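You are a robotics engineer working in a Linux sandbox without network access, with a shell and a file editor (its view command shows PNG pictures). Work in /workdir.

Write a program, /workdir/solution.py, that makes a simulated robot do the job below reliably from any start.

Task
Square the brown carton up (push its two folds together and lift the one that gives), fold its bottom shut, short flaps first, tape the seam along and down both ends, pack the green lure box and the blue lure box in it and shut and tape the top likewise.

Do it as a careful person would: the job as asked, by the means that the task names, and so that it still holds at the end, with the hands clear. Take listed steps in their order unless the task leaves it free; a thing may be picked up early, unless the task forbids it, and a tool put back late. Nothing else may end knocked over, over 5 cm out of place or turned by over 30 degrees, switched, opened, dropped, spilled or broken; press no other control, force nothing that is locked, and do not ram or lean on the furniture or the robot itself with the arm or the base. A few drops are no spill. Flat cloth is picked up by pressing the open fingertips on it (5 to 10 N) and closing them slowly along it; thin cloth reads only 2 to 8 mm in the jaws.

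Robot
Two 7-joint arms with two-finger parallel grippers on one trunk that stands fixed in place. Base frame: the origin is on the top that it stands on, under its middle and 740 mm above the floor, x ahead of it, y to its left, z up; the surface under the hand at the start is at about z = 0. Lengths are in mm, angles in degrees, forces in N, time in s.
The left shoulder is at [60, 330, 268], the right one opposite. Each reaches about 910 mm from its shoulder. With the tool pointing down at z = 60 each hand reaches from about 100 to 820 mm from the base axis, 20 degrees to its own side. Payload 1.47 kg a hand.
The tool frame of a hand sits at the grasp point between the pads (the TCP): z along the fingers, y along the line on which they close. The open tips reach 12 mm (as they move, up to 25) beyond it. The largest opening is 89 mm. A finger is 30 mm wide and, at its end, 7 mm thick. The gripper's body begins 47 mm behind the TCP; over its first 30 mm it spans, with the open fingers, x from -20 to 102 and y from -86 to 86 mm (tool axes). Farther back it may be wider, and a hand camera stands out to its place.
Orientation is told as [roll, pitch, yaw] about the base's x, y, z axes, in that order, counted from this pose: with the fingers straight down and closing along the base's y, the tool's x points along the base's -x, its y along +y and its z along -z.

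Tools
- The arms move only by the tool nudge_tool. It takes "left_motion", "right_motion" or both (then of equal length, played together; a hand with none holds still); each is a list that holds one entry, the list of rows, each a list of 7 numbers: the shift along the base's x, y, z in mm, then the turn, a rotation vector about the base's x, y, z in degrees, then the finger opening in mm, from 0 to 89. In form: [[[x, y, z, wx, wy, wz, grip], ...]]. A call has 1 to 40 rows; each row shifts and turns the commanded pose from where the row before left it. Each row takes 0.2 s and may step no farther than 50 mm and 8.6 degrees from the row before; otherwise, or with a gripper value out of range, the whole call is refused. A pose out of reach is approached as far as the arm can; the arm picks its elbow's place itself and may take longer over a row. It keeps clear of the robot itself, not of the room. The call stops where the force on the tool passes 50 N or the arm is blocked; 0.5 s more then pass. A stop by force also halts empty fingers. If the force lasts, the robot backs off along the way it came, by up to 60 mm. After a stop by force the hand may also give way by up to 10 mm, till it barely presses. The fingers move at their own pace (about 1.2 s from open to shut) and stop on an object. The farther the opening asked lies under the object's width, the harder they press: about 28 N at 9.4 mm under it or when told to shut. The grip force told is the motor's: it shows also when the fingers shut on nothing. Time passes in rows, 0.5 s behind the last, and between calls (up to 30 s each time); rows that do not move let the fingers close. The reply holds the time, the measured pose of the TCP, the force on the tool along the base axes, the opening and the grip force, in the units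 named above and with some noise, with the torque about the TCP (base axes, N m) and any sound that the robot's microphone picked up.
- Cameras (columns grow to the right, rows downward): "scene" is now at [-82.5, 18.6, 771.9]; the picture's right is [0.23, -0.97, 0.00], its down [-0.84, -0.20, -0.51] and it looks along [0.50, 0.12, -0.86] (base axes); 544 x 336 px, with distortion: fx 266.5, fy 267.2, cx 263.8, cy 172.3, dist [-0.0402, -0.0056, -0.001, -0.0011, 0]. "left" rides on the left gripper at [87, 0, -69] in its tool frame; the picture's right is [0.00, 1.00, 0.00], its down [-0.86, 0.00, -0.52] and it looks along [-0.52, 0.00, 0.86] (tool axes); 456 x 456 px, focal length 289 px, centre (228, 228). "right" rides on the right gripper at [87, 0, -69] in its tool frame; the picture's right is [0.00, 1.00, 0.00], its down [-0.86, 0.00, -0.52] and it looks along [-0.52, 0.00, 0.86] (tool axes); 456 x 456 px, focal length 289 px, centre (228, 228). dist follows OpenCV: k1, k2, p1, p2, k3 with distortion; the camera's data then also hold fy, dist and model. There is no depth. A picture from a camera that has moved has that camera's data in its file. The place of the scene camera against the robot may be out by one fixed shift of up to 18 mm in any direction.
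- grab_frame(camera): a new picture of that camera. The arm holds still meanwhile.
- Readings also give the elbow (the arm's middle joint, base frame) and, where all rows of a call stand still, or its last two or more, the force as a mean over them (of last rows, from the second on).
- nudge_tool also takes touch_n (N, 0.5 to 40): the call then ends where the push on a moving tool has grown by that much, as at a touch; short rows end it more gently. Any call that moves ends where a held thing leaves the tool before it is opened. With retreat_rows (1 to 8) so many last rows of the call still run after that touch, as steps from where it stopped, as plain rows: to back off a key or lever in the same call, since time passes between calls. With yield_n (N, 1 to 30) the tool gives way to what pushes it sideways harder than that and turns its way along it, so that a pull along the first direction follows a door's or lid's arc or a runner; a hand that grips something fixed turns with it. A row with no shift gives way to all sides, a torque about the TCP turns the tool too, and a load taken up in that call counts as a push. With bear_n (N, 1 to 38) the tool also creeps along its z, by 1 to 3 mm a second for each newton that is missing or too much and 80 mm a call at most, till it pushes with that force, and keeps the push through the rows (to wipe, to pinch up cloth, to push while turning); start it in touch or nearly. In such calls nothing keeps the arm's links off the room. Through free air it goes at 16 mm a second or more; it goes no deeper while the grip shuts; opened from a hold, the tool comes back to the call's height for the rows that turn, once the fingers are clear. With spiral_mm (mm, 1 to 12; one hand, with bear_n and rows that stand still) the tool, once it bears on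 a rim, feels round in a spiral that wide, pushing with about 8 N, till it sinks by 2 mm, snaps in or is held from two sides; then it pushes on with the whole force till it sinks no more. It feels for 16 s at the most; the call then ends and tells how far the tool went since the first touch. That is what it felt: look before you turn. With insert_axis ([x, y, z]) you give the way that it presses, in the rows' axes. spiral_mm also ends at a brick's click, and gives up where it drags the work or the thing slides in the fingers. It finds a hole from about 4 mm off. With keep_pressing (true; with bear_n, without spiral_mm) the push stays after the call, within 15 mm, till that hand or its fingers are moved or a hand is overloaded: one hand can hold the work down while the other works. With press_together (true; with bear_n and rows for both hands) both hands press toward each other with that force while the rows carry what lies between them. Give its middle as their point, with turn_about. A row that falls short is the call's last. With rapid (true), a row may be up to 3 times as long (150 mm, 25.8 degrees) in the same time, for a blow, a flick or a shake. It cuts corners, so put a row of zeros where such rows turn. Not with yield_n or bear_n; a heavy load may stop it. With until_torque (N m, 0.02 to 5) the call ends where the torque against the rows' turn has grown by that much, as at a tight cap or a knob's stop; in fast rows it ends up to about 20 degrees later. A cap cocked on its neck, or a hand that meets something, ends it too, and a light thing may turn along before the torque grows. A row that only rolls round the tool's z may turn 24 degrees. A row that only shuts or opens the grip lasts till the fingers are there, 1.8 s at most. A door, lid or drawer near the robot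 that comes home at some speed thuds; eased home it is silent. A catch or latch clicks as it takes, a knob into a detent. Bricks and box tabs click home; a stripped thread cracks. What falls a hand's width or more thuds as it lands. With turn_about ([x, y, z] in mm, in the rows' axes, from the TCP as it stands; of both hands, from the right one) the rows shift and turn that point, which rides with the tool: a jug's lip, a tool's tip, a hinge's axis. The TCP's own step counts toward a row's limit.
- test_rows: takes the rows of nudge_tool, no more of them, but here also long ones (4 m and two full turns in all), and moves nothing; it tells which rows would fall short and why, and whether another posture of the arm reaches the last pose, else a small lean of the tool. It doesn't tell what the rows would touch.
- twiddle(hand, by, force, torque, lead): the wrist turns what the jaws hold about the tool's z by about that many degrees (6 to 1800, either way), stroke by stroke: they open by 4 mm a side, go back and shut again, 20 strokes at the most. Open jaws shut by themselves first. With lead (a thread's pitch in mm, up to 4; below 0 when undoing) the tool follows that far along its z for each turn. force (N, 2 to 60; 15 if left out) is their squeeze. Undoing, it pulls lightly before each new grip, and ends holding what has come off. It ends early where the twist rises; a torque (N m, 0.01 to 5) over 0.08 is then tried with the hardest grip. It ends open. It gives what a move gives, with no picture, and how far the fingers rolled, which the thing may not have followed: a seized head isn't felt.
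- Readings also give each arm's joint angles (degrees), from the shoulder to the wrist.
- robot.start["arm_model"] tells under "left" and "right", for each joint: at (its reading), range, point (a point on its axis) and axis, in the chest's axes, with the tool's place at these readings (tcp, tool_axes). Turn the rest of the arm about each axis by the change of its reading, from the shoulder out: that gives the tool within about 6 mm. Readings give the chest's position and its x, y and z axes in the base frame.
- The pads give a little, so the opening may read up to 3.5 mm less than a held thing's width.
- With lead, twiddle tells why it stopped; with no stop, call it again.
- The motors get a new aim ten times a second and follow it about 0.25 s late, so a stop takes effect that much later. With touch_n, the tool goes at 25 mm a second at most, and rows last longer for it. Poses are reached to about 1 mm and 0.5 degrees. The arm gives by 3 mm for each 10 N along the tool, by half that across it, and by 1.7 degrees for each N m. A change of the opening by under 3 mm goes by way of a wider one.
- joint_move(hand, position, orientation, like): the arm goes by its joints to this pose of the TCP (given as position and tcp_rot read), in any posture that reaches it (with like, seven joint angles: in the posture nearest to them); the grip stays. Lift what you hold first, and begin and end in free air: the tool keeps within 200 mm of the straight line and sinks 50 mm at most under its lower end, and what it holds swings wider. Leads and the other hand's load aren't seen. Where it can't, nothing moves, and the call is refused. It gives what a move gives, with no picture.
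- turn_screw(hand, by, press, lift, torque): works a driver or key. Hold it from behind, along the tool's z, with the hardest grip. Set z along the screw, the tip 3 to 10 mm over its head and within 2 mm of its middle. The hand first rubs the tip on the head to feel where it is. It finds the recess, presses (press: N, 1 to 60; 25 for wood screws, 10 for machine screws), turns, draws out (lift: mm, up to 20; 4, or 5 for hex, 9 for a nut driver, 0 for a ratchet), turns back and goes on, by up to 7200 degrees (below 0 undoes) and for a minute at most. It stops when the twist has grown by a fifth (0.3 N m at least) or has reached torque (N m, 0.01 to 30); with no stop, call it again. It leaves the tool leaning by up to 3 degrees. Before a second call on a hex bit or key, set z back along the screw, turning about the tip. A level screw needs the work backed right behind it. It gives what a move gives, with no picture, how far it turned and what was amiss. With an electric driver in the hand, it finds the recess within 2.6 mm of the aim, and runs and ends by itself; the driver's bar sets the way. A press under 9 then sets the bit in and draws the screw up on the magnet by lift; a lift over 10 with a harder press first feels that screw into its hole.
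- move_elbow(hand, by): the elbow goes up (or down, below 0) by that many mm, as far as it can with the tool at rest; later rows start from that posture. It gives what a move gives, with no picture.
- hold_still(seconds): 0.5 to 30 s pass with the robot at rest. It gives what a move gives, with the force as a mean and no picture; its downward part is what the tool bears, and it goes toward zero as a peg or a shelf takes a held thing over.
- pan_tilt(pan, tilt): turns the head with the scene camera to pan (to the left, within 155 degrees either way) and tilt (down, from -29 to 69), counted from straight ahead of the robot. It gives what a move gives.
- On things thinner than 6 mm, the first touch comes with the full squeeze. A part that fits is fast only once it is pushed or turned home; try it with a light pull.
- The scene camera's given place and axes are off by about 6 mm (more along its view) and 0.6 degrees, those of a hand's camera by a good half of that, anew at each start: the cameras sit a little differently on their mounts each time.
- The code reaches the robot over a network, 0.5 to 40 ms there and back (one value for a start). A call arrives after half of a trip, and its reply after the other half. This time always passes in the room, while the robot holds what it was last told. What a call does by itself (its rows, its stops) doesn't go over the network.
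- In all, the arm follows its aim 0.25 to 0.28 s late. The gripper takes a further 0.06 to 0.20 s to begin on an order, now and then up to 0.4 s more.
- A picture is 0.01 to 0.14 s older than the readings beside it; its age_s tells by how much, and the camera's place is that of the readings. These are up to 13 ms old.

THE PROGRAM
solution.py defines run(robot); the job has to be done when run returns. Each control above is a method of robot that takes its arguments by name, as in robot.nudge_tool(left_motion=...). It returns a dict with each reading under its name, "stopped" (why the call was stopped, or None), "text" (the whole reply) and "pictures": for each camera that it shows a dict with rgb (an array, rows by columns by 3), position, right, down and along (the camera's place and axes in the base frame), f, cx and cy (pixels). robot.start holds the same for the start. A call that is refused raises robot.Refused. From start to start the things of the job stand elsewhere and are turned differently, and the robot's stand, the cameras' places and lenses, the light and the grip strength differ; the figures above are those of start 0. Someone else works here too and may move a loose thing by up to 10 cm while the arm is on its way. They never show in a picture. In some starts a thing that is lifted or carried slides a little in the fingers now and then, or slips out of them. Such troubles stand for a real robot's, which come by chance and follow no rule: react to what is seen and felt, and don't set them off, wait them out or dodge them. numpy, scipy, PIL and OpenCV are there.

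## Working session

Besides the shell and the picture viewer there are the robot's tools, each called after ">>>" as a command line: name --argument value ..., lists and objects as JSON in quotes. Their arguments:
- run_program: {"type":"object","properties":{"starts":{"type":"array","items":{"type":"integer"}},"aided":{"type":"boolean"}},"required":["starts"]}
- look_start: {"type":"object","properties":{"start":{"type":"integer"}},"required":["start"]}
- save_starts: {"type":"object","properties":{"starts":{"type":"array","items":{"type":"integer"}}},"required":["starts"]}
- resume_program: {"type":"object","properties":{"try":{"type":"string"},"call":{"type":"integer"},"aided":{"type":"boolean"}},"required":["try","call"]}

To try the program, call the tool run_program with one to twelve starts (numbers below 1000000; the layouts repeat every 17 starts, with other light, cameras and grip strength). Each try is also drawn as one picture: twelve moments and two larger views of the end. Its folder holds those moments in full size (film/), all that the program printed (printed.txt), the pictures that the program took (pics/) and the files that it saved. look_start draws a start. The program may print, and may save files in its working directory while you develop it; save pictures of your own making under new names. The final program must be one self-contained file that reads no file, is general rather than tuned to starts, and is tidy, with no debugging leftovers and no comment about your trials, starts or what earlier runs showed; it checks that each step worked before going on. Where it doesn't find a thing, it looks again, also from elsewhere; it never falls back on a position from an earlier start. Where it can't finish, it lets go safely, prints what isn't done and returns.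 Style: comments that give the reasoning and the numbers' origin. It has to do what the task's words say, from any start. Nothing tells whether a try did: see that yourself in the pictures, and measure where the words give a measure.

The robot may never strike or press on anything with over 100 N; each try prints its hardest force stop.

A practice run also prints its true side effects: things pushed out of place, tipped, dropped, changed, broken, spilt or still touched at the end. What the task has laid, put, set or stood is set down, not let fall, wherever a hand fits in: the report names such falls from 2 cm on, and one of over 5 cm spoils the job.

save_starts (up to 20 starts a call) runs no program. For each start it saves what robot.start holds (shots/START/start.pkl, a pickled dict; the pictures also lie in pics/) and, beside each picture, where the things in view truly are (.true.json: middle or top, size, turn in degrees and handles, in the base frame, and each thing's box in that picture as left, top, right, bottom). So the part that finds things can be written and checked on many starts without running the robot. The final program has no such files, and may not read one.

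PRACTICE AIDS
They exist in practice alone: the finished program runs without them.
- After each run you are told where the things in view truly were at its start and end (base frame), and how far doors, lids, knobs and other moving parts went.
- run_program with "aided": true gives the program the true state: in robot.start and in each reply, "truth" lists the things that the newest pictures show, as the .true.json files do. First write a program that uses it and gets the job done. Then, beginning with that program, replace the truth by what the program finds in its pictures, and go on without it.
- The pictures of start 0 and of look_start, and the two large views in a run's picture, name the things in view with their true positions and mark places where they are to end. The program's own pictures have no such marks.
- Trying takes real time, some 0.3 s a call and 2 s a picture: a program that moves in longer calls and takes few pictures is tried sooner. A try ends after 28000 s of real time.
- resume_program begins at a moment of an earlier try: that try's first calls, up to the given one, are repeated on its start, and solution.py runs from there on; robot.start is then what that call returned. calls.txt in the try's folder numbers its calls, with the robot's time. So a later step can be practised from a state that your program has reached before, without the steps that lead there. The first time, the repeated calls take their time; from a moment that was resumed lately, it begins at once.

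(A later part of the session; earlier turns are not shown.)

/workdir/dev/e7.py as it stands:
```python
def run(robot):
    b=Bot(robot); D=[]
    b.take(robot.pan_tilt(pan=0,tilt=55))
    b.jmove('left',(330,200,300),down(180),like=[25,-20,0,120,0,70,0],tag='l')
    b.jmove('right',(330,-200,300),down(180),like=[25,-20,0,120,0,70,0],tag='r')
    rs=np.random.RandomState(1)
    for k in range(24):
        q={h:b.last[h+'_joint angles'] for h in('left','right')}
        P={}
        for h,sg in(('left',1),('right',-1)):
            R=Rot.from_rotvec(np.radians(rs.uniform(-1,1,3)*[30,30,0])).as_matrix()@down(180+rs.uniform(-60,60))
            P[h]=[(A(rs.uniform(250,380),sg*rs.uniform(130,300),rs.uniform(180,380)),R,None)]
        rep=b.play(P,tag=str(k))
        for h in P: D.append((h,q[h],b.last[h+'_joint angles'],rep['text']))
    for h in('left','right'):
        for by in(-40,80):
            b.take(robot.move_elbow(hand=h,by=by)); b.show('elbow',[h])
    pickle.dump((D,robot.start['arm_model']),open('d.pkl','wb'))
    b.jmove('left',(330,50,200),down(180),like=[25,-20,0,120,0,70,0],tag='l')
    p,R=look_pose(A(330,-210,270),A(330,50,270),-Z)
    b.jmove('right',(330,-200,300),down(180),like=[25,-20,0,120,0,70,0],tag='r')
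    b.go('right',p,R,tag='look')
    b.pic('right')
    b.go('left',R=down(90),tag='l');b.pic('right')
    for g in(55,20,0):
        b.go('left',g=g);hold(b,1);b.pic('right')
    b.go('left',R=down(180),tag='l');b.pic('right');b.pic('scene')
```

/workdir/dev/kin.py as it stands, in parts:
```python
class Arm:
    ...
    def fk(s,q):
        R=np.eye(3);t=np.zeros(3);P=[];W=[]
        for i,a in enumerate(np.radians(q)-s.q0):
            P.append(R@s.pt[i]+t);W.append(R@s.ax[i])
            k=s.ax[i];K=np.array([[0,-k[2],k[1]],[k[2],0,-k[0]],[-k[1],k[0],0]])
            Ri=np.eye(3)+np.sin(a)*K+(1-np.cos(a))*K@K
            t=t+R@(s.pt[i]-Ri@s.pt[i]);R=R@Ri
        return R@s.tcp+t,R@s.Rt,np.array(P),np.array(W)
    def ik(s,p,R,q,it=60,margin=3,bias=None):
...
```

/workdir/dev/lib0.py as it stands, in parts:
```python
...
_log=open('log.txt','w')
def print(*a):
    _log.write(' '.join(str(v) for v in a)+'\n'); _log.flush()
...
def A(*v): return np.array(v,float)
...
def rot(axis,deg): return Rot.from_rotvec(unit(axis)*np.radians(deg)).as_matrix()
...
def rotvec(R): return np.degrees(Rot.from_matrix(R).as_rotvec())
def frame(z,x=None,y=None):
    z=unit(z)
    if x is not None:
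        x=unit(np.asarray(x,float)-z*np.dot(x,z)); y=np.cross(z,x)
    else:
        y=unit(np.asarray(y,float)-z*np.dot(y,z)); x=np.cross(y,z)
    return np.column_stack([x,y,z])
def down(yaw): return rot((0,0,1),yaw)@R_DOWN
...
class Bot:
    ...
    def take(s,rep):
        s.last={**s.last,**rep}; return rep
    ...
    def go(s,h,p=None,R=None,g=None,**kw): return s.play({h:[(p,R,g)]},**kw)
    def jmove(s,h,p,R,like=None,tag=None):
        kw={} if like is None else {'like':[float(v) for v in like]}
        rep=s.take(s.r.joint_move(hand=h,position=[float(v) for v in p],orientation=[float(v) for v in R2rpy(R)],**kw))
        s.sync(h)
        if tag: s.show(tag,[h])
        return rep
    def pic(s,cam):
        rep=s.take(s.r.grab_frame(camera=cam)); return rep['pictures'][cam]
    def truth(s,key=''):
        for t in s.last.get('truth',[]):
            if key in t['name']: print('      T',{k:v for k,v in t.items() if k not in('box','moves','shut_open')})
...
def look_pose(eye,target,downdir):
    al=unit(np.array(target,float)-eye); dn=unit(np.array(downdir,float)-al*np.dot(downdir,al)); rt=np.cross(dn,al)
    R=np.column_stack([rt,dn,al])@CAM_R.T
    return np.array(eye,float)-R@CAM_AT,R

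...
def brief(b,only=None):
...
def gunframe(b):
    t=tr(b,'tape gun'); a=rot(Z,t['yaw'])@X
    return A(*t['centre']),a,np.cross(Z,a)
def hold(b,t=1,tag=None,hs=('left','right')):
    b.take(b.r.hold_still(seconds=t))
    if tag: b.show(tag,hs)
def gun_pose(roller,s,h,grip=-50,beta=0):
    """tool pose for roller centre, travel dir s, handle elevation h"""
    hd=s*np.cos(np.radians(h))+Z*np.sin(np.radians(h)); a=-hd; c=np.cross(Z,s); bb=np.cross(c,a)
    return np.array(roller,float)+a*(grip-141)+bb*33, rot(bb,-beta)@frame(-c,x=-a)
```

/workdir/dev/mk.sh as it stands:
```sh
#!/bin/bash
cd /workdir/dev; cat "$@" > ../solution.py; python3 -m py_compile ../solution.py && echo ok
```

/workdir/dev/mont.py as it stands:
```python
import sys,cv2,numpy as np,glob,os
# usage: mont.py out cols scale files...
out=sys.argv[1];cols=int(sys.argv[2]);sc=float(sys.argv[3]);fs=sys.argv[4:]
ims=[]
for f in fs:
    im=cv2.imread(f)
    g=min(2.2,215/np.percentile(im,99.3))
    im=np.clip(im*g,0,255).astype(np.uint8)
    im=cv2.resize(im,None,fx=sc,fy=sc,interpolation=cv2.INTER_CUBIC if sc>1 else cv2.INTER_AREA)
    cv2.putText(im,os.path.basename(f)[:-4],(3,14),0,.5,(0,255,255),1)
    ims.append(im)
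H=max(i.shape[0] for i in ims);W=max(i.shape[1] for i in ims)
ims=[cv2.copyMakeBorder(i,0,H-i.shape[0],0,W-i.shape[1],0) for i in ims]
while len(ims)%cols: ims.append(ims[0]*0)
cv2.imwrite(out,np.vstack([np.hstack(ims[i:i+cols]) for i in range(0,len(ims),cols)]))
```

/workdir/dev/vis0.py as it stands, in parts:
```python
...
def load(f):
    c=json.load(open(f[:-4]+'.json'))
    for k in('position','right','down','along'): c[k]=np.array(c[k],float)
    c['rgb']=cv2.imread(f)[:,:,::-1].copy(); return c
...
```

```bash
cd /workdir/dev; cat > plan.py <<'E'
def seg(a,b,r,n): return [np.r_[a+(b-a)*t,r] for t in np.linspace(0,1,n)]
def balls(arm,q):
    p,R,P,W=arm.fk(q)
    bend=P[4]-W[4]*230
    B=seg(P[1],P[2],55,5)[2:]+[np.r_[P[3],60]]+seg(P[3],bend,50,3)+seg(bend,P[4],45,5)+seg(P[6]-R[:,2]*110,P[6]+R[:,2]*20,48,4)
    B+=[np.r_[p+R@A(*o[:3]),o[3]] for o in((0,0,-90,42),(0,45,-75,35),(0,-45,-75,35),(85,0,-85,25),(-40,0,-105,25))]
    return np.array(B)
def clear(arm,q):
    B=balls(arm,q);x,y,z,r=B.T
    d={'table':z-r,'wall':y+680-r}
    d['leaflet']=np.where(y<150,np.maximum(z-r-275,(455+z*.6-x)*.86-r),999)
    d['basket']=np.maximum(z-r-90,500-x-r)
    mast=A(-30,0,0)+np.outer(np.clip(z,0,770)/770,A(-60,0,770))
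    d['mast']=np.linalg.norm(B[:,:3]-mast,axis=1)-r-45
    base=arm.pt[0]
    d['base']=(np.linalg.norm(B[:,:3]-np.c_[np.full(len(z),base[0]),np.full(len(z),base[1]),np.clip(z,0,290)],axis=1)-r-65)[7:]
    k=min(d,key=lambda k:d[k].min()); return d[k].min(),k
def between(poses,step=30,turn=8):
    out=[poses[0]]
    for (p0,R0),(p,R) in zip(poses,poses[1:]):
        w=rotvec(R@R0.T);n=max(1,int(np.ceil(max(np.linalg.norm(p-p0)/step,np.linalg.norm(w)/turn))))
        out+=[(p0+(p-p0)*t,Rot.from_rotvec(np.radians(w*t)).as_matrix()@R0) for t in np.arange(1,n+1)/n]
    return out
def follow(arm,q,poses,verbose=False):
    lim=clr=999;why='';worst=0;jump=0
    for p,R in between([arm.fk(q)[:2]]+list(poses)):
        q1,err=arm.ik(p,R,q,it=12,margin=0); jump=max(jump,np.abs(q1-q).max()); q=q1; worst=max(worst,err)
        lim=min(lim,(q-arm.rng[:,0]).min(),(arm.rng[:,1]-q).min())
        c,k=clear(arm,q)
        if c<clr:clr,why=c,k
        if verbose: print(p,q,round(c),k,round(err,1))
        if err>5:break
    return q,dict(lim=round(lim),clr=round(clr),why=why,err=round(worst,1),jump=round(jump))
def postures(arm,p,R,n=60,seed=0):
    rs=np.random.RandomState(seed);out=[]
    for i in range(n):
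        q=rs.uniform([-150,-90,-150,30,-150,-60,-150],[150,90,150,160,150,160,150])
        q,err=arm.ik(p,R,q,it=60)
        if err<.5 and all(np.abs(q-o).max()>15 for o in out): out.append(q)
    return out
def best(arm,poses,n=60,top=5):
    res=[]
    for q in postures(arm,*poses[0],n):
        qe,m=follow(arm,q,poses)
        res.append((min(m['lim']*3,m['clr'],120-2*m['jump'])-(1000 if m['err']>1 else 0),q,qe,m))
    res.sort(key=lambda r:-r[0]); return res[:top]
E
cat > off.py <<'E'
import pickle,os,builtins
os.chdir('/tmp')
exec(open('/workdir/dev/lib0.py').read().replace("def print","def _p"));exec(open('/workdir/dev/kin.py').read());exec(open('/workdir/dev/plan.py').read())
_s=pickle.load(open('/workdir/shots/7/start.pkl','rb'))
AR=Arm(_s['arm_model']['right'],A(0,0,267.8));AL=Arm(_s['arm_model']['left'],A(0,0,267.8))
np.set_printoptions(precision=0,suppress=True,linewidth=200)
def rep(res):
    for sc,q,qe,m in res: print('  ',round(sc),q,qe,m)
E
cat > t.py <<'E'
exec(open('/workdir/dev/off.py').read())
import time
for (o,yaw) in (((275,-505),17),((177,-525),1),((199,-486),-13)):
  for beta in (0,30,50):
    a=rot(Z,yaw)@X;bb=np.cross(Z,a)
    g=A(*o,29)-50*a-17*bb; R=rot(bb,-beta)@frame(-Z,x=-a)
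    s=-X
    path=[(g+Z*120,R),(g,R),(g+Z*200,R),(A(330,-400,300),R),gun_pose(A(430,-50,200),s,90,beta=beta),gun_pose(A(430,-50,30),s,90,beta=beta),gun_pose(A(430,-50,175),s,60,beta=beta),gun_pose(A(180,-50,175),s,55,beta=beta),gun_pose(A(180,-50,30),s,55,beta=beta)]
    t=time.time();print(o,beta,R[:,2].round(2)*100);rep(best(AR,path,40,2))
print(time.time()-t)
E
python3 t.py
```

```text
(275, -505) 0 [   0.    0. -100.]
   -1000 [  93.   44. -143.  161.   29.   60.   89.] [  65.   56. -112.  107.   73.  153.  175.] {'lim': 0, 'clr': 12, 'why': 'mast', 'err': np.float64(15.1), 'jump': 14}
   -1000 [-118.  -74.   60.  157.   56.   86.   65.] [-121.  -70.   63.  109.   91.  169.  175.] {'lim': 0, 'clr': 66, 'why': 'wall', 'err': np.float64(46.7), 'jump': 14}
(275, -505) 30 [ 48.  15. -87.]
   -1000 [   1. -113.  -74.  162.  -65.   91.  149.] [-17. -42.   7. 140.  24.  76. 175.] {'lim': 0, 'clr': 35, 'why': 'table', 'err': np.float64(6.9), 'jump': 13}
   -1000 [-111.  -46.   37.  164.   57.   76.   52.] [-110.  -79.   43.  118.   80.  151.  175.] {'lim': 0, 'clr': 35, 'why': 'table', 'err': np.float64(16.2), 'jump': 12}
(275, -505) 50 [ 73.  22. -64.]
   -1000 [ -78.   12.  -21.  148. -125.  -64. -161.] [ -92.   30.   -9.  148. -117.  -55. -175.] {'lim': 0, 'clr': 7, 'why': 'wall', 'err': np.float64(16.8), 'jump': 10}
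   -1006 [ -18. -113.  -91.  164.  -59.   79.  131.] [-32. -60.  22. 149.  41.  70. 175.] {'lim': 0, 'clr': -6, 'why': 'table', 'err': np.float64(6.3), 'jump': 17}
(177, -525) 0 [   0.    0. -100.]
   -1000 [  94.   51. -166.  169.   13.   62.   96.] [  72.   49. -115.  109.   61.  141.  175.] {'lim': 0, 'clr': 4, 'why': 'mast', 'err': np.float64(7.8), 'jump': 12}
   -1000 [-107.  -58.   35.  167.   32.   69.   80.] [-120.  -67.   60.  108.   76.  162.  175.] {'lim': 0, 'clr': 36, 'why': 'base', 'err': np.float64(7.4), 'jump': 12}
(177, -525) 30 [ 50.   1. -87.]
   -1000 [  72.   47. -172.  170.   37.   70.   58.] [  69.   82. -140.  118.   78.  151.  175.] {'lim': 0, 'clr': 34, 'why': 'base', 'err': np.float64(22.6), 'jump': 14}
   -1000 [ -33. -109.  -72.  167.  -55.   91.  137.] [-33. -50.  19. 143.  29.  77. 175.] {'lim': 0, 'clr': 35, 'why': 'table', 'err': np.float64(5.2), 'jump': 13}
(177, -525) 50 [ 77.   1. -64.]
   -1000 [ -93.   12.  -33.  151. -132.  -67. -167.] [-106.   24.  -21.  151. -127.  -61. -175.] {'lim': 0, 'clr': 54, 'why': 'table', 'err': np.float64(15.9), 'jump': 11}
   -1006 [ -49. -113.  -90.  166.  -51.   87.  122.] [-45. -71.  30. 150.  46.  75. 175.] {'lim': 0, 'clr': -6, 'why': 'table', 'err': np.float64(6.0), 'jump': 17}
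(199, -486) 0 [   0.    0. -100.]
   -1000 [   5. -103.  -51.  168.  -54.  110. -172.] [  -9. -111.  -81.  178.  -82.  111. -175.] {'lim': 0, 'clr': 31, 'why': 'base', 'err': np.float64(12.4), 'jump': 12}
   -1000 [-111.  -85.   45.  171.   44.   92.   89.] [-125.  -78.   54.  112.   90.  173.  175.] {'lim': 0, 'clr': 15, 'why': 'base', 'err': np.float64(52.4), 'jump': 14}
(199, -486) 30 [ 49. -11. -87.]
   -1000 [ -63.  -33.  -38.  162. -165.  -43.  -95.] [-138.   69.  175.  160. -131.  -37.   87.] {'lim': 0, 'clr': 19, 'why': 'base', 'err': np.float64(32.3), 'jump': 27}
   -1000 [145.  50. 133. 162. 168. -42. -53.] [175.  31. 175. 131. 175. -55.  13.] {'lim': 0, 'clr': 20, 'why': 'base', 'err': np.float64(24.2), 'jump': 12}
(199, -486) 50 [ 75. -17. -64.]
   -1000 [ -98.   -5.  -42.  169. -136.  -57. -164.] [-101.    7.  -41.  171. -129.  -56. -175.] {'lim': 0, 'clr': 12, 'why': 'base', 'err': np.float64(15.0), 'jump': 11}
   -1000 [ 169. -101.   54.  176.   63.  153.   11.] [ 175. -108.   80.  181.   93.  156.   19.] {'lim': 0, 'clr': 12, 'why': 'base', 'err': np.float64(15.0), 'jump': 18}
1.9502997398376465
```

```bash
cd /workdir/dev; cat >> lib0.py <<'E'
def gun_tool(a,c,beta): 
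    bb=np.cross(c,a); return rot(bb,-beta)@frame(-c,x=a)
def gun_pose(roller,s,h,grip=-50,beta=0,dz=3):
    hd=s*np.cos(np.radians(h))+Z*np.sin(np.radians(h)); a=-hd; c=np.cross(Z,s); bb=np.cross(c,a)
    return np.array(roller,float)+a*(grip-141)+bb*33+c*dz, gun_tool(a,c,beta)
E
cat > t.py <<'E'
exec(open('/workdir/dev/off.py').read())
import time
for (o,yaw) in (((275,-505),17),((177,-525),1),((199,-486),-13)):
  for beta in (0,20,40):
    a=rot(Z,yaw)@X;bb=np.cross(Z,a)
    g=A(*o,32)-50*a-17*bb; R=gun_tool(a,Z,beta)
    path=[(g+Z*120,R),(g,R),(g+Z*200,R),(A(330,-400,300),R)]
    t=time.time();print(o,beta,R[:,2].round(2)*100);rep(best(AR,path,40,2))
for cen in ((330,-50),(340,50),(320,-130)):
 for ang in (135,157,180,202,225,247,270):
  for beta in (20,40):
    s=rot(Z,ang)@X; c=A(*cen,0)
    path=[]
    for zt in (162,87):
      path+=[gun_pose(c-s*125+Z*(zt+40),s,90,beta=beta),gun_pose(c-s*125+Z*(zt-50),s,90,beta=beta),gun_pose(c-s*125+Z*(zt+12),s,60,beta=beta),gun_pose(c+s*125+Z*(zt+12),s,55,beta=beta),gun_pose(c+s*125+Z*(zt-50),s,55,beta=beta),gun_pose(c+s*125+Z*(zt+40),s,55,beta=beta)]
    print(cen,ang,beta,end='');rep(best(AR,path,30,1))
E
python3 t.py | sed 's/np.float64//; s/  */ /g'
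```

```text
(275, -505) 0 [ 0. 0. -100.]
 53 [-150. 92. 119. 155. -64. 104. -10.] [-124. 64. 139. 136. -37. 99. 12.] {'lim': 18, 'clr': 53, 'why': 'wall', 'err': (0.1), 'jump': 7}
 51 [ 5. -57. -52. 159. -44. 72. -30.] [ 20. -45. -24. 139. -17. 84. -13.] {'lim': 17, 'clr': 66, 'why': 'wall', 'err': (0.1), 'jump': 10}
(275, -505) 20 [ 33. 10. -94.]
 39 [ -4. -76. -63. 164. -48. 68. -39.] [ 15. -64. -26. 152. -18. 70. -15.] {'lim': 13, 'clr': 59, 'why': 'wall', 'err': (0.0), 'jump': 9}
 24 [-40. -44. -26. 167. 2. 49. -79.] [-31. -55. 4. 152. 18. 70. -49.] {'lim': 8, 'clr': 45, 'why': 'base', 'err': (0.2), 'jump': 15}
(275, -505) 40 [ 61. 19. -77.]
 42 [-13. -93. -79. 165. -51. 68. -49.] [ 11. -84. -34. 165. -23. 58. -17.] {'lim': 14, 'clr': 47, 'why': 'wall', 'err': (0.0), 'jump': 8}
 27 [-35. -49. -49. 169. 7. 48. -94.] [-29. -69. -5. 165. 28. 60. -59.] {'lim': 9, 'clr': 47, 'why': 'wall', 'err': (0.2), 'jump': 15}
(177, -525) 0 [ 0. 0. -100.]
 30 [ -6. -89. -55. 163. -56. 98. -21.] [ 26. -47. -28. 138. -20. 85. 7.] {'lim': 10, 'clr': 57, 'why': 'wall', 'err': (0.0), 'jump': 9}
 30 [ 38. 92. -125. 162. 57. 102. -128.] [ 47. 101. -148. 129. 54. 140. -94.] {'lim': 10, 'clr': 57, 'why': 'wall', 'err': (0.0), 'jump': 9}
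(177, -525) 20 [ 34. 1. -94.]
 24 [ 18. 90. -128. 164. 64. 117. -146.] [ 27. 110. -164. 141. 65. 157. -103.] {'lim': 8, 'clr': 56, 'why': 'base', 'err': (0.0), 'jump': 9}
 24 [ 32. 75. -133. 165. 59. 100. -138.] [ 47. 104. -155. 144. 65. 140. -91.] {'lim': 8, 'clr': 51, 'why': 'base', 'err': (0.0), 'jump': 9}
(177, -525) 40 [ 64. 1. -77.]
 24 [-47. -92. -75. 169. -42. 75. -62.] [-11. -80. -12. 170. -0. 51. -18.] {'lim': 8, 'clr': 38, 'why': 'base', 'err': (0.1), 'jump': 9}
 21 [ -32. 13. -91. 152. -132. -67. 18.] [ -53. -42. 4. 147. -139. -54. 111.] {'lim': 18, 'clr': 21, 'why': 'wall', 'err': (0.1), 'jump': 23}
(199, -486) 0 [ 0. 0. -100.]
 6 [ -1. -96. -49. 169. -51. 104. 4.] [ 34. -50. -32. 138. -24. 88. 26.] {'lim': 2, 'clr': 23, 'why': 'base', 'err': (0.1), 'jump': 11}
 3 [-109. -83. 43. 171. 42. 90. -90.] [-109. -84. 41. 133. 48. 118. -63.] {'lim': 1, 'clr': 13, 'why': 'base', 'err': (0.1), 'jump': 11}
(199, -486) 20 [ 33. -8. -94.]
 21 [ -73. -30. -17. 159. -164. -45. 95.] [ -70. -35. 30. 131. -151. -65. 142.] {'lim': 7, 'clr': 28, 'why': 'base', 'err': (0.2), 'jump': 36}
 0 [-149. 101. 135. 170. 121. -92. -146.] [-114. 49. 141. 134. 136. -76. -126.] {'lim': 0, 'clr': 28, 'why': 'base', 'err': (0.6), 'jump': 12}
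(199, -486) 40 [ 63. -14. -77.]
 0 [ -50. -42. -59. 163. -172. -41. 85.] [ -71. -52. 17. 150. -131. -58. 118.] {'lim': 0, 'clr': 18, 'why': 'base', 'err': (0.8), 'jump': 17}
 0 [ 42. 17. -172. 169. -136. -59. 28.] [ 62. 74. -149. 155. -110. -95. 92.] {'lim': 0, 'clr': 18, 'why': 'base', 'err': (0.3), 'jump': 14}
(330, -50) 135 20 -44 [ 64. -45. -44. 133. -172. -18. -40.] [ 64. -27. 29. 151. -86. 46. -93.] {'lim': 0, 'clr': -44, 'why': 'mast', 'err': (0.4), 'jump': 14}
(330, -50) 135 40 -56 [ 73. -63. -43. 146. -43. 39. -172.] [ 46. -27. 45. 140. -50. 49. -120.] {'lim': 2, 'clr': -56, 'why': 'mast', 'err': (0.3), 'jump': 20}
(330, -50) 157 20 3 [ 1. -0. -6. 122. -99. -65. -117.] [ 131. -68. -31. 174. -109. 69. -115.] {'lim': 1, 'clr': 5, 'why': 'wall', 'err': (0.3), 'jump': 23}
(330, -50) 157 40 13 [-11. -26. 19. 129. 60. 61. 96.] [ 31. -89. 64. 162. 56. 39. 148.] {'lim': 10, 'clr': 13, 'why': 'mast', 'err': (0.1), 'jump': 13}
(330, -50) 180 20 -1000 [ 172. -104. -19. 94. 93. -92. -12.] [ 166. -116. -26. 105. 92. -88. -16.] {'lim': 0, 'clr': 77, 'why': 'leaflet', 'err': (14.8), 'jump': 5}
(330, -50) 180 40 -10 [ 158. -31. -126. 71. -158. -69. -72.] [ 30. -74. 15. 163. -126. -43. -90.] {'lim': 1, 'clr': -10, 'why': 'base', 'err': (0.2), 'jump': 32}
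(330, -50) 202 20 -3 [ -9. 75. 114. 50. 148. -82. -56.] [-86. 100. 139. 163. 162. -43. -62.] {'lim': 8, 'clr': -3, 'why': 'wall', 'err': (0.3), 'jump': 14}
(330, -50) 202 40 -1000 [ 151. -11. -126. 95. 42. 80. 84.] [ 159. 92. -175. 167. 64. 112. 53.] {'lim': 0, 'clr': 65, 'why': 'base', 'err': (14.7), 'jump': 15}
(330, -50) 225 20 -6 [ 5. 26. 22. 79. 56. 102. 71.] [-27. -32. 6. 153. 42. 123. -3.] {'lim': 21, 'clr': -6, 'why': 'leaflet', 'err': (0.2), 'jump': 10}
(330, -50) 225 40 24 [11. 22. 20. 74. 41. 98. 76.] [-17. -55. -6. 159. 41. 112. 13.] {'lim': 11, 'clr': 24, 'why': 'leaflet', 'err': (0.1), 'jump': 11}
(330, -50) 247 20 -6 [ 16. 42. 25. 55. 48. 117. 73.] [-25. -5. 14. 128. 29. 125. -13.] {'lim': 42, 'clr': -6, 'why': 'leaflet', 'err': (0.1), 'jump': 10}
(330, -50) 247 40 44 [ 20. 36. 23. 53. 34. 113. 73.] [-21. -21. 6. 136. 32. 116. -10.] {'lim': 36, 'clr': 44, 'why': 'leaflet', 'err': (0.1), 'jump': 12}
(330, -50) 270 20(330, -50) 270 40(340, 50) 135 20 -25 [ 78. -42. -52. 142. -104. 2. -109.] [124. -4. -30. 132. -96. 59. -92.] {'lim': 17, 'clr': -25, 'why': 'mast', 'err': (0.1), 'jump': 15}
(340, 50) 135 40 0 [ -41. 101. 139. 136. -98. 96. -141.] [ 24. 66. 107. 119. -114. 123. -112.] {'lim': 0, 'clr': 24, 'why': 'mast', 'err': (0.3), 'jump': 8}
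(340, 50) 157 20 -2 [ 115. -33. -86. 112. -138. -25. -85.] [ 129. -34. -35. 154. -117. 53. -97.] {'lim': 17, 'clr': -2, 'why': 'mast', 'err': (0.0), 'jump': 10}
(340, 50) 157 40 -50 [ 11. 8. 7. 91. -135. -53. -68.] [ 40. -34. 45. 147. -48. 21. -135.] {'lim': 23, 'clr': -50, 'why': 'mast', 'err': (0.3), 'jump': 13}
(340, 50) 180 20 20 [ -4. -0. 27. 114. 79. 62. 74.] [ 49. -60. 44. 166. 137. 18. 40.] {'lim': 9, 'clr': 20, 'why': 'leaflet', 'err': (0.1), 'jump': 10}
(340, 50) 180 40 32 [-43. 1. 71. 105. 51. 59. 96.] [ 34. -78. 58. 165. 84. 32. 105.] {'lim': 13, 'clr': 32, 'why': 'leaflet', 'err': (0.2), 'jump': 23}
(340, 50) 202 20 -1000 [-129. -111. 39. 93. -134. 132. 137.] [-123. -116. 46. 99. -137. 133. 131.] {'lim': 0, 'clr': 64, 'why': 'leaflet', 'err': (16.3), 'jump': 5}
(340, 50) 202 40 -1000 [-132. -19. 155. 81. 58. 84. 84.] [-118. 63. 175. 166. 43. 31. 82.] {'lim': 0, 'clr': 59, 'why': 'leaflet', 'err': (6.2), 'jump': 11}
(340, 50) 225 20 -15 [ 51. 45. -45. 59. 95. 118. 75.] [ 59. -53. -47. 161. 40. 74. 34.] {'lim': 16, 'clr': -15, 'why': 'leaflet', 'err': (0.2), 'jump': 23}
(340, 50) 225 40 15 [22. 39. 22. 51. 36. 96. 88.] [ -3. -57. 8. 162. 61. 99. 24.] {'lim': 9, 'clr': 15, 'why': 'leaflet', 'err': (0.2), 'jump': 15}
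(340, 50) 247 20(340, 50) 247 40(340, 50) 270 20(340, 50) 270 40(320, -130) 135 20 -11 [ 59. -53. -51. 132. -172. -28. -50.] [ 3. -97. 51. 151. -114. -40. -45.] {'lim': 0, 'clr': -11, 'why': 'base', 'err': (0.3), 'jump': 14}
(320, -130) 135 40 -31 [ 79. -87. -45. 144. -56. 62. -172.] [ 96. -35. 5. 151. -61. 68. -114.] {'lim': 0, 'clr': -31, 'why': 'mast', 'err': (1.0), 'jump': 11}
(320, -130) 157 20 -1000 [ 6. 1. -23. 122. -104. -75. -120.] [ 6. -4. -23. 160. -85. -66. -175.] {'lim': 0, 'clr': 13, 'why': 'base', 'err': (14.8), 'jump': 11}
(320, -130) 157 40 24 [ 8. 0. -18. 104. -128. -71. -94.] [ 1. -97. 32. 156. -119. -64. -69.] {'lim': 8, 'clr': 41, 'why': 'base', 'err': (0.1), 'jump': 11}
(320, -130) 180 20 -1000 [ 160. 10. -165. 122. 72. 88. 67.] [ 151. 85. -175. 174. 75. 107. 52.] {'lim': 0, 'clr': 28, 'why': 'base', 'err': (14.9), 'jump': 11}
(320, -130) 180 40 -1000 [-14. -12. 15. 115. 54. 82. 80.] [ -6. -116. -1. 172. 54. 99. 93.] {'lim': 0, 'clr': 39, 'why': 'base', 'err': (30.1), 'jump': 10}
(320, -130) 202 20 -41 [-11. 5. 16. 105. 63. 98. 65.] [-40. -63. -15. 169. 35. 131. 13.] {'lim': 2, 'clr': -41, 'why': 'base', 'err': (0.0), 'jump': 9}
(320, -130) 202 40 -51 [ 167. -47. -119. 50. -171. -90. -77.] [ 28. -69. -37. 162. -157. -69. -126.] {'lim': 1, 'clr': -51, 'why': 'base', 'err': (0.2), 'jump': 21}
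(320, -130) 225 20 -6 [ -2. 19. 18. 88. 55. 109. 64.] [-33. -25. -2. 147. 26. 127. -13.] {'lim': 27, 'clr': -6, 'why': 'leaflet', 'err': (0.1), 'jump': 9}
(320, -130) 225 40 16 [ 2. 13. 18. 85. 42. 103. 68.] [-27. -45. -13. 152. 27. 119. -1.] {'lim': 18, 'clr': 16, 'why': 'base', 'err': (0.1), 'jump': 10}
(320, -130) 247 20 -6 [ 8. 30. 20. 72. 49. 122. 63.] [-26. -2. 5. 125. 17. 129. -22.] {'lim': 37, 'clr': -6, 'why': 'leaflet', 'err': (0.0), 'jump': 9}
(320, -130) 247 40 53 [ 10. 22. 22. 73. 35. 114. 63.] [-25. -17. -2. 132. 21. 120. -19.] {'lim': 40, 'clr': 53, 'why': 'leaflet', 'err': (0.2), 'jump': 10}
(320, -130) 270 20 3 [ 20. 37. 21. 60. 42. 135. 60.] [-17. 17. 11. 100. 6. 136. -28.] {'lim': 31, 'clr': 3, 'why': 'leaflet', 'err': (0.2), 'jump': 9}
(320, -130) 270 40 75 [ 19. 27. 26. 65. 27. 125. 55.] [-21. 4. 8. 108. 12. 124. -28.] {'lim': 42, 'clr': 75, 'why': 'leaflet', 'err': (0.0), 'jump': 10}
```

```bash
cd /workdir/dev; cat > e6.py <<'E'
def run(robot):
    b=Bot(robot)
    AR=Arm(robot.start['arm_model']['right'],A(0,0,267.8))
    b.take(robot.pan_tilt(pan=-25,tilt=60))
    b.jmove('left',A(330,200,300),down(180),like=[25,-20,0,120,0,70,0])
    b.jmove('right',A(360,-400,300),down(180),like=[0,-20,0,120,0,70,0])
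    b.pic('right'); b.pic('scene'); o,a,bb=gunframe(b); o[2]=32
    beta=40
    g=o-50*a-17*bb; R=gun_tool(a,Z,beta)
    b.jmove('right',g+Z*120,R,like=[-13,-93,-79,165,-51,68,-49],tag='above')
    b.go('right',g+Z*40,g=55)
    b.go('right',g,step=10,tag='down')
    b.go('right',g=0); hold(b,1,'grip',['right']); b.pic('right')
    b.go('right',g+Z*100,step=15); hold(b,1,'lifted',['right']); b.pic('right');brief(b,'red tape gun')
    b.go('right',(330,-400,250),tag='up')
    s=-Y
    b.go('right',*gun_pose(A(360,-80,100),s,60,beta=beta),tag='ready'); hold(b,1,'ready',['right'])
    p,R=look_pose(A(230,20,170),A(360,-110,20),A(0,0,-1))
    b.jmove('left',p,R,tag='look'); b.pic('left'); b.pic('scene'); b.pic('right');b.truth('gun')
E
./mk.sh lib0.py kin.py e6.py
```

```text
ok
```

>>> run_program --starts '[7]' --aided true

```text
start 7: the program ran to its end; ended at 29 s after 21 calls; force stops 0; side effects: tape gun is still touched; picture: runs/014_start7/film.png
truly, at the start (base frame, mm): green lure box middle [192.0, 120.0, 16.0], turned 162.0 degrees; brown carton inside top [113.0, -149.0, 79.0], turned -72.0 degrees; blue lure box middle [249.0, 267.0, 16.0], turned 92.0 degrees; carton leaflet middle [596.0, -173.0, 133.0], turned -96.0 degrees; brown carton back top flap middle [272.0, -254.0, 11.0], turned to 0.0 degrees (shut 90.0, open 0.0); yellow wiping cloth middle [581.0, 176.0, 22.0]; brown carton back wall middle [195.0, -280.0, 11.0], turned to 178.0 degrees (shut 90.0, open 0.0); brown carton front top flap middle [225.0, -112.0, 2.0], turned to 0.0 degrees (shut 90.0, open 0.0); brown carton left top flap middle [210.0, -80.0, 8.0], turned to 0.0 degrees (shut 90.0, open 0.0); red sock middle [437.0, 363.0, 22.0]; red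 tape gun middle [275.0, -505.0, 29.0], turned 17.0 degrees; washing basket middle [622.0, 264.0, 25.0], turned -90.0 degrees; brown carton back bottom flap middle [118.0, -305.0, 11.0], turned to 0.0 degrees (shut 90.0, open 0.0); brown carton left wall middle [137.0, -104.0, 8.0], turned to 2.0 degrees (shut 90.0, open 0.0); blue wiping cloth middle [623.0, 319.0, 21.0]
truly, at the end (base frame, mm): brown carton middle [148.0, -137.0, 2.0], turned -72.0 degrees; green lure box middle [192.0, 120.0, 16.0], turned 162.0 degrees; brown carton inside top [113.0, -149.0, 79.0], turned -72.0 degrees; blue lure box middle [245.0, 266.0, 16.0], turned 92.0 degrees; red tape gun middle [355.0, -106.0, 246.0], turned 104.0 degrees; brown carton left top flap middle [210.0, -80.0, 8.0], turned to 0.0 degrees (shut 90.0, open 0.0); brown carton front top flap middle [225.0, -112.0, 2.0], turned to 0.0 degrees (shut 90.0, open 0.0); brown carton left wall middle [137.0, -104.0, 8.0], turned to 2.0 degrees (shut 90.0, open 0.0); brown carton left bottom flap middle [63.0, -129.0, 8.0], turned to 0.0 degrees (shut 90.0, open 0.0); brown carton front bottom flap middle [71.0, -163.0, 2.0], turned to 0.0 degrees (shut 90.0, open 0.0); brown carton back top flap middle [272.0, -254.0, 11.0], turned to 0.0 degrees (shut 90.0, open 0.0); brown carton back wall middle [195.0, -280.0, 11.0], turned to 178.0 degrees (shut 90.0, open 0.0); carton leaflet middle [596.0, -173.0, 133.0], turned -96.0 degrees; brown carton back bottom flap middle [118.0, -305.0, 11.0], turned to 0.0 degrees (shut 90.0, open 0.0); yellow wiping cloth middle [581.0, 176.0, 22.0]; red sock middle [437.0, 363.0, 22.0]
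truly, parts that move: brown carton back top flap turns from 90 (shut) to 0 (open) degrees: 0 at the start, 0 to 0 on the way, 0 at the end; brown carton back wall turns from 90 (shut) to 0 (open) degrees: 178 at the start, 178 to 178 on the way, 178 at the end; brown carton front top flap turns from 90 (shut) to 0 (open) degrees: 0 at the start, 0 to 0 on the way, 0 at the end; brown carton left top flap turns from 90 (shut) to 0 (open) degrees: 0 at the start, 0 to 0 on the way, 0 at the end; brown carton back bottom flap turns from 90 (shut) to 0 (open) degrees: 0 at the start, 0 to 0 on the way, 0 at the end; brown carton left wall turns from 90 (shut) to 0 (open) degrees: 2 at the start, 2 to 2 on the way, 2 at the end; brown carton right top flap turns from 90 (shut) to 0 (open) degrees: -0 at the start, -0 to -0 on the way, -0 at the end; brown carton right wall turns from 90 (shut) to 0 (open) degrees: 2 at the start, 2 to 2 on the way, 2 at the end
```

```bash
cd /workdir; dev/pr; d=$(ls -d runs/*|tail -1); ls $d/pics/*.png; cat $d/calls.txt | cut -c1-100| tail -8
```

```text
/workdir/runs/014_start7
[above] t=10.7 
     right [232.2, -535.9, 151.8] [-0.1, 39.9, -163.1] F [0.7, -0.4, -0.8] M [-0.01, 0.01, 0.01] w 88.8 0.1 q [-13, -93, -79, 165, -51, 68, -48]
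[down] t=12.9 
     right [232.2, -534.3, 32.4] [-0.1, 40.0, -163.1] F [0.0, 0.8, -1.0] M [0.06, -0.04, 0.0] w 54.7 0.0 q [-12, -87, -110, 165, -76, 56, -55]
[grip] t=15.9 
     right [232.0, -534.1, 32.3] [-0.2, 40.0, -163.2] F [0.6, -0.3, 0.5] M [-0.06, -0.03, 0.06] w 22.0 24.1 q [-12, -87, -110, 165, -76, 56, -55]
[lifted] t=19.4 
     right [233.7, -534.7, 133.7] [0.1, 40.0, -162.9] F [-0.9, 0.1, -4.4] M [-0.17, 0.29, 0.03] w 22.0 23.9 q [-14, -92, -83, 166, -55, 66, -50]
      T 
[up] t=21.3 
     right [331.8, -400.5, 253.8] [0.0, 39.8, -162.9] F [0.1, 0.3, -4.1] M [-0.16, 0.27, -0.01] w 22.0 24.1 q [12, -89, -44, 171, -36, 56, -13]
[ready] t=24.2 
     right [363.3, -146.3, 283.1] [-41.3, -40.9, -149.5] F [-0.2, -0.2, -4.1] M [-0.22, -0.04, 0.02] w 22.0 24.0 q [61, 18, -59, 102, 36, 120, -14]
[ready] t=25.8 
     right [362.4, -147.0, 282.9] [-41.8, -41.4, -149.2] F [0.3, 0.1, -4.1] M [-0.25, -0.04, -0.01] w 22.0 23.9 q [61, 18, -58, 102, 36, 121, -15]
[look] t=29.2 stopped (left hand): the arm was blocked (hand on something outside); the commanded pose is now the measured o
     left [227.2, -17.7, 136.9] [-102.6, -1.7, -7.6] F [0.2, 0.7, -0.4] M [-0.02, 0.0, 0.02] w 89.0 0.1 q [-15, 34, 34, 156, 97, 84, 80]
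     ['the left wrist leant on something, up to 57 N', 'hardest press of base, trunk or arm so far: 37 N', 'stops so far: 1']
      T {'name': 'red tape gun', 'centre': [355.0, -106.0, 246.0], 'size': [307.0, 125.0, 58.0], 'yaw': 104.0, 'tilt': 96, 'foot_top_z': [80.0, 412.0], 'handles': [[366.0, -167.0, 318.0]]}
runs/014_start7/pics/000_left.png
runs/014_start7/pics/000_right.png
runs/014_start7/pics/000_scene.png
runs/014_start7/pics/005_right.png
runs/014_start7/pics/006_scene.png
runs/014_start7/pics/013_right.png
runs/014_start7/pics/016_right.png
runs/014_start7/pics/023_left.png
runs/014_start7/pics/024_scene.png
runs/014_start7/pics/025_right.png
14 19.4 s grab_frame
15 21.3 s nudge_tool
16 24.2 s nudge_tool
17 25.8 s hold_still
18 29.2 s joint_move
19 29.2 s grab_frame
20 29.2 s grab_frame
21 29.2 s grab_frame
```

```bash
cd /workdir; d=runs/014_start7/pics; python3 dev/mont.py v/a.png 3 1 $d/013_right.png $d/016_right.png $d/025_right.png $d/023_left.png $d/024_scene.png
```

```text
(no output)
```

View /workdir/v/a.png

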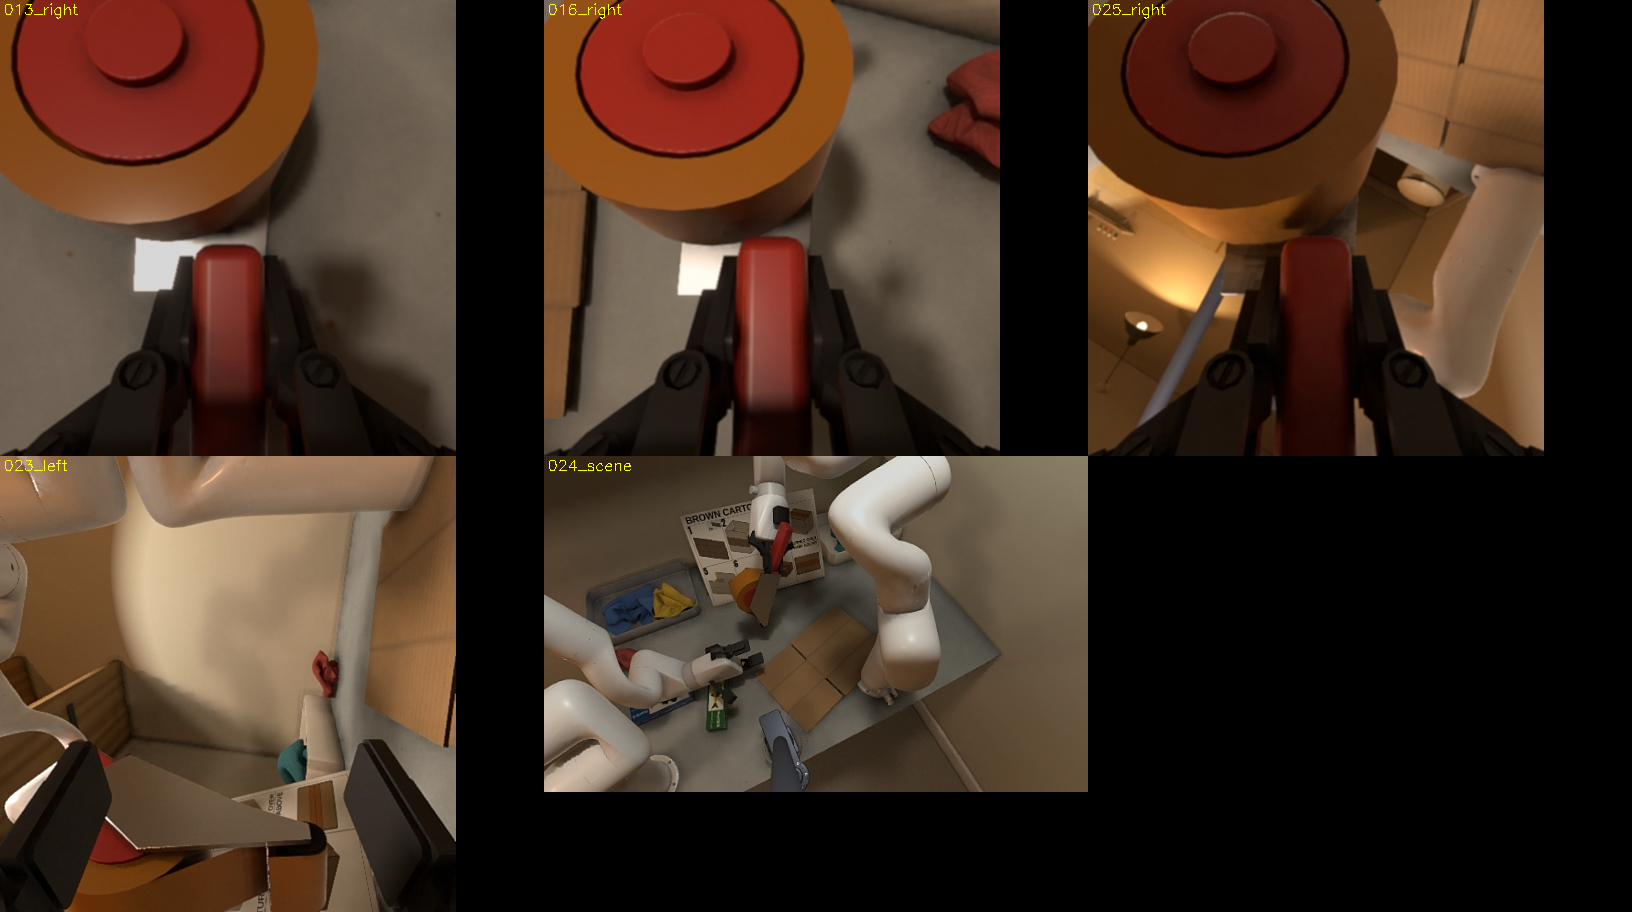

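```bash
cd /workdir/dev; cat >> plan.py <<'E'
import pickle as _pk
_m=_pk.load(open('/workdir/shots/7/start.pkl','rb'))['arm_model']
ARM={h:Arm(_m[h],A(0,0,267.8)) for h in('left','right')}
def reach(b,h,poses,tag=None,n=40):
    q0=np.array(b.last[h+'_joint angles'])
    res=best(ARM[h],poses,n,top=99)
    sc,q,qe,m=max(res,key=lambda r:min(r[0],70)-.12*np.abs(r[1]-q0).sum()/2)
    print('   reach',h,q.round(),m)
    return b.jmove(h,*poses[0],like=q,tag=tag)
def F(b,h='right'):
    l=b.last; return f"p{l[h+'_position']} F{l[h+'_wrist_force']} M{l[h+'_moment']} {(l['stopped'] or '')[:60]} "+' '.join(t for t in l['text'].split('\n') if 'sound' in t or 'hear' in t)
E
cat > e6.py <<'E'
def run(robot):
    b=Bot(robot); beta=46; s=-Y
    G=lambda x,y,z,h: gun_pose(A(x,y,z),s,h,beta=beta)
    reach(b,'left',[look_pose(A(240,10,150),A(340,-110,20),A(-.5,-.5,0))],tag='look')
    b.go('right',*G(340,-70,35,60)); b.pic('left'); b.truth('gun')
    b.go('right',*G(340,-70,0,60),step=2,touch_n=4,tag='touch')
    b.go('right',b.p['right']-Z*3);hold(b,1,'press',['right']); b.pic('left')
    for k in range(5):
        b.go('right',b.p['right']+s*20,step=5);print(F(b))
        if k%2==0:b.pic('left')
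    b.go('right',b.p['right']+Z*20+s*10,step=5);print(F(b)); b.pic('left')
    b.go('right',b.p['right']+Z*30,step=5,tag='lift'); b.pic('left')
    b.pic('scene');b.truth('tape')
E
./mk.sh lib0.py kin.py plan.py e6.py
cat > last <<'E'
#!/bin/bash
# last cols scale pattern : montage of latest run's pictures
d=$(ls -d /workdir/runs/* | sort | tail -1)
python3 /workdir/dev/mont.py /workdir/v/a.png $1 $2 $(ls $d/pics/*${3}.png | grep -v /000_ | tail -${4:-99})
E
chmod +x last
```

```text
ok
```

>>> resume_program --try "014_start7" --call 17 --aided true

```text
start 7: the program ran to its end; ended at 46 s after 20 calls; force stops 0; side effects: tape gun is still touched; picture: runs/015_start7/film.png
truly, at the start (base frame, mm): green lure box middle [192.0, 120.0, 16.0], turned 162.0 degrees; brown carton inside top [113.0, -149.0, 79.0], turned -72.0 degrees; blue lure box middle [249.0, 267.0, 16.0], turned 92.0 degrees; carton leaflet middle [596.0, -173.0, 133.0], turned -96.0 degrees; brown carton back top flap middle [272.0, -254.0, 11.0], turned to 0.0 degrees (shut 90.0, open 0.0); yellow wiping cloth middle [581.0, 176.0, 22.0]; brown carton back wall middle [195.0, -280.0, 11.0], turned to 178.0 degrees (shut 90.0, open 0.0); brown carton front top flap middle [225.0, -112.0, 2.0], turned to 0.0 degrees (shut 90.0, open 0.0); brown carton left top flap middle [210.0, -80.0, 8.0], turned to 0.0 degrees (shut 90.0, open 0.0); red sock middle [437.0, 363.0, 22.0]; red tape gun middle [275.0, -505.0, 29.0], turned 17.0 degrees; washing basket middle [622.0, 264.0, 25.0], turned -90.0 degrees; brown carton back bottom flap middle [118.0, -305.0, 11.0], turned to 0.0 degrees (shut 90.0, open 0.0); brown carton left wall middle [137.0, -104.0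, 8.0], turned to 2.0 degrees (shut 90.0, open 0.0); blue wiping cloth middle [623.0, 319.0, 21.0]
truly, at the end (base frame, mm): green lure box middle [192.0, 120.0, 16.0], turned 162.0 degrees; brown carton inside top [113.0, -149.0, 79.0], turned -72.0 degrees; blue lure box middle [249.0, 267.0, 16.0], turned 92.0 degrees; red tape gun middle [341.0, -206.0, 208.0], turned 91.0 degrees; brown carton left top flap middle [210.0, -80.0, 8.0], turned to 0.0 degrees (shut 90.0, open 0.0); brown carton front top flap middle [225.0, -112.0, 2.0], turned to 0.0 degrees (shut 90.0, open 0.0); brown carton left wall middle [137.0, -104.0, 8.0], turned to 2.0 degrees (shut 90.0, open 0.0); brown carton back top flap middle [272.0, -254.0, 11.0], turned to 0.0 degrees (shut 90.0, open 0.0); brown carton left bottom flap middle [63.0, -129.0, 8.0], turned to 0.0 degrees (shut 90.0, open 0.0); brown carton back wall middle [195.0, -280.0, 11.0], turned to 178.0 degrees (shut 90.0, open 0.0); brown carton front bottom flap middle [71.0, -163.0, 2.0], turned to 0.0 degrees (shut 90.0, open 0.0); brown carton back bottom flap middle [118.0, -305.0, 11.0], turned to 0.0 degrees (shut 90.0, open 0.0); carton leaflet middle [596.0, -173.0, 133.0], turned -96.0 degrees; yellow wiping cloth middle [581.0, 176.0, 22.0]
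truly, parts that move: brown carton back top flap turns from 90 (shut) to 0 (open) degrees: 0 at the start, 0 to 0 on the way, 0 at the end; brown carton back wall turns from 90 (shut) to 0 (open) degrees: 178 at the start, 178 to 178 on the way, 178 at the end; brown carton front top flap turns from 90 (shut) to 0 (open) degrees: 0 at the start, 0 to 0 on the way, 0 at the end; brown carton left top flap turns from 90 (shut) to 0 (open) degrees: 0 at the start, 0 to 0 on the way, 0 at the end; brown carton back bottom flap turns from 90 (shut) to 0 (open) degrees: 0 at the start, 0 to 0 on the way, 0 at the end; brown carton left wall turns from 90 (shut) to 0 (open) degrees: 2 at the start, 2 to 2 on the way, 2 at the end; brown carton front bottom flap turns from 90 (shut) to 0 (open) degrees: 0 at the start, 0 to 0 on the way, 0 at the end; brown carton left bottom flap turns from 90 (shut) to 0 (open) degrees: 0 at the start, 0 to 0 on the way, 0 at the end
```

```bash
cd /workdir; dev/pr; dev/last 4 .9 ''
```

```text
/workdir/runs/015_start7
   reach left [-17. -61. 107. 149.  15.   7. 147.] {'lim': 28, 'clr': 14, 'why': 'mast', 'err': np.float64(0.0), 'jump': 0}
[look] t=29.9 
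     left [262.9, -77.5, 85.5] [53.5, 17.2, -113.4] F [0.2, 0.2, 0.0] M [0.01, -0.01, -0.03] w 89.0 0.1 q [-16, -61, 106, 148, 14, 7, 146]
      T {'name': 'red tape gun', 'centre': [342.0, -97.0, 180.0], 'size': [307.0, 125.0, 58.0], 'yaw': 91.0, 'tilt': 90, 'foot_top_z': [15.0, 344.0], 'handles': [[343.0, -158.0, 253.0]]}
[touch] t=33.9 stopped in row 12 (right hand): the force on the tool changed by as much as was asked; the commanded pose now 
     right [344.2, -137.4, 197.4] [-38.8, -37.2, -154.1] F [0.6, 0.2, -3.6] M [-0.16, -0.02, 0.0] w 22.0 23.9 q [66, 15, -58, 118, 37, 102, -17]
[press] t=36.1 
     right [345.0, -137.8, 196.5] [-39.6, -36.9, -153.6] F [-0.1, -0.9, 3.0] M [0.13, 0.0, 0.06] w 22.0 24.1 q [66, 15, -58, 118, 37, 102, -18]
p[344.1, -157.7, 196.2] F[0.3, 0.6, -0.4] M[0.18, -0.03, 0.02]  
p[343.5, -177.0, 196.3] F[-0.4, -0.7, 0.7] M[0.21, -0.02, 0.04]  
p[342.9, -197.2, 196.1] F[0.5, 0.7, 2.6] M[0.39, -0.1, 0.03]  
p[343.6, -217.0, 195.9] F[0.4, -0.4, 2.7] M[0.42, -0.1, -0.01]  
p[345.2, -236.8, 196.6] F[0.7, -0.3, 1.3] M[0.16, -0.05, -0.02]  
p[344.4, -247.7, 214.7] F[0.6, 1.1, -4.0] M[-0.18, 0.0, 0.05]  
[lift] t=46.3 
     right [343.1, -247.7, 245.7] [-38.9, -37.4, -154.2] F [-0.3, -0.1, -3.7] M [-0.18, -0.01, -0.04] w 22.0 23.9 q [60, 7, -64, 116, 23, 109, -21]
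      T {'name': 'red tape gun', 'centre': [341.0, -206.0, 208.0], 'size': [307.0, 125.0, 58.0], 'yaw': 91.0, 'tilt': 90, 'foot_top_z': [44.0, 373.0], 'handles': [[342.0, -268.0, 281.0]]}
```

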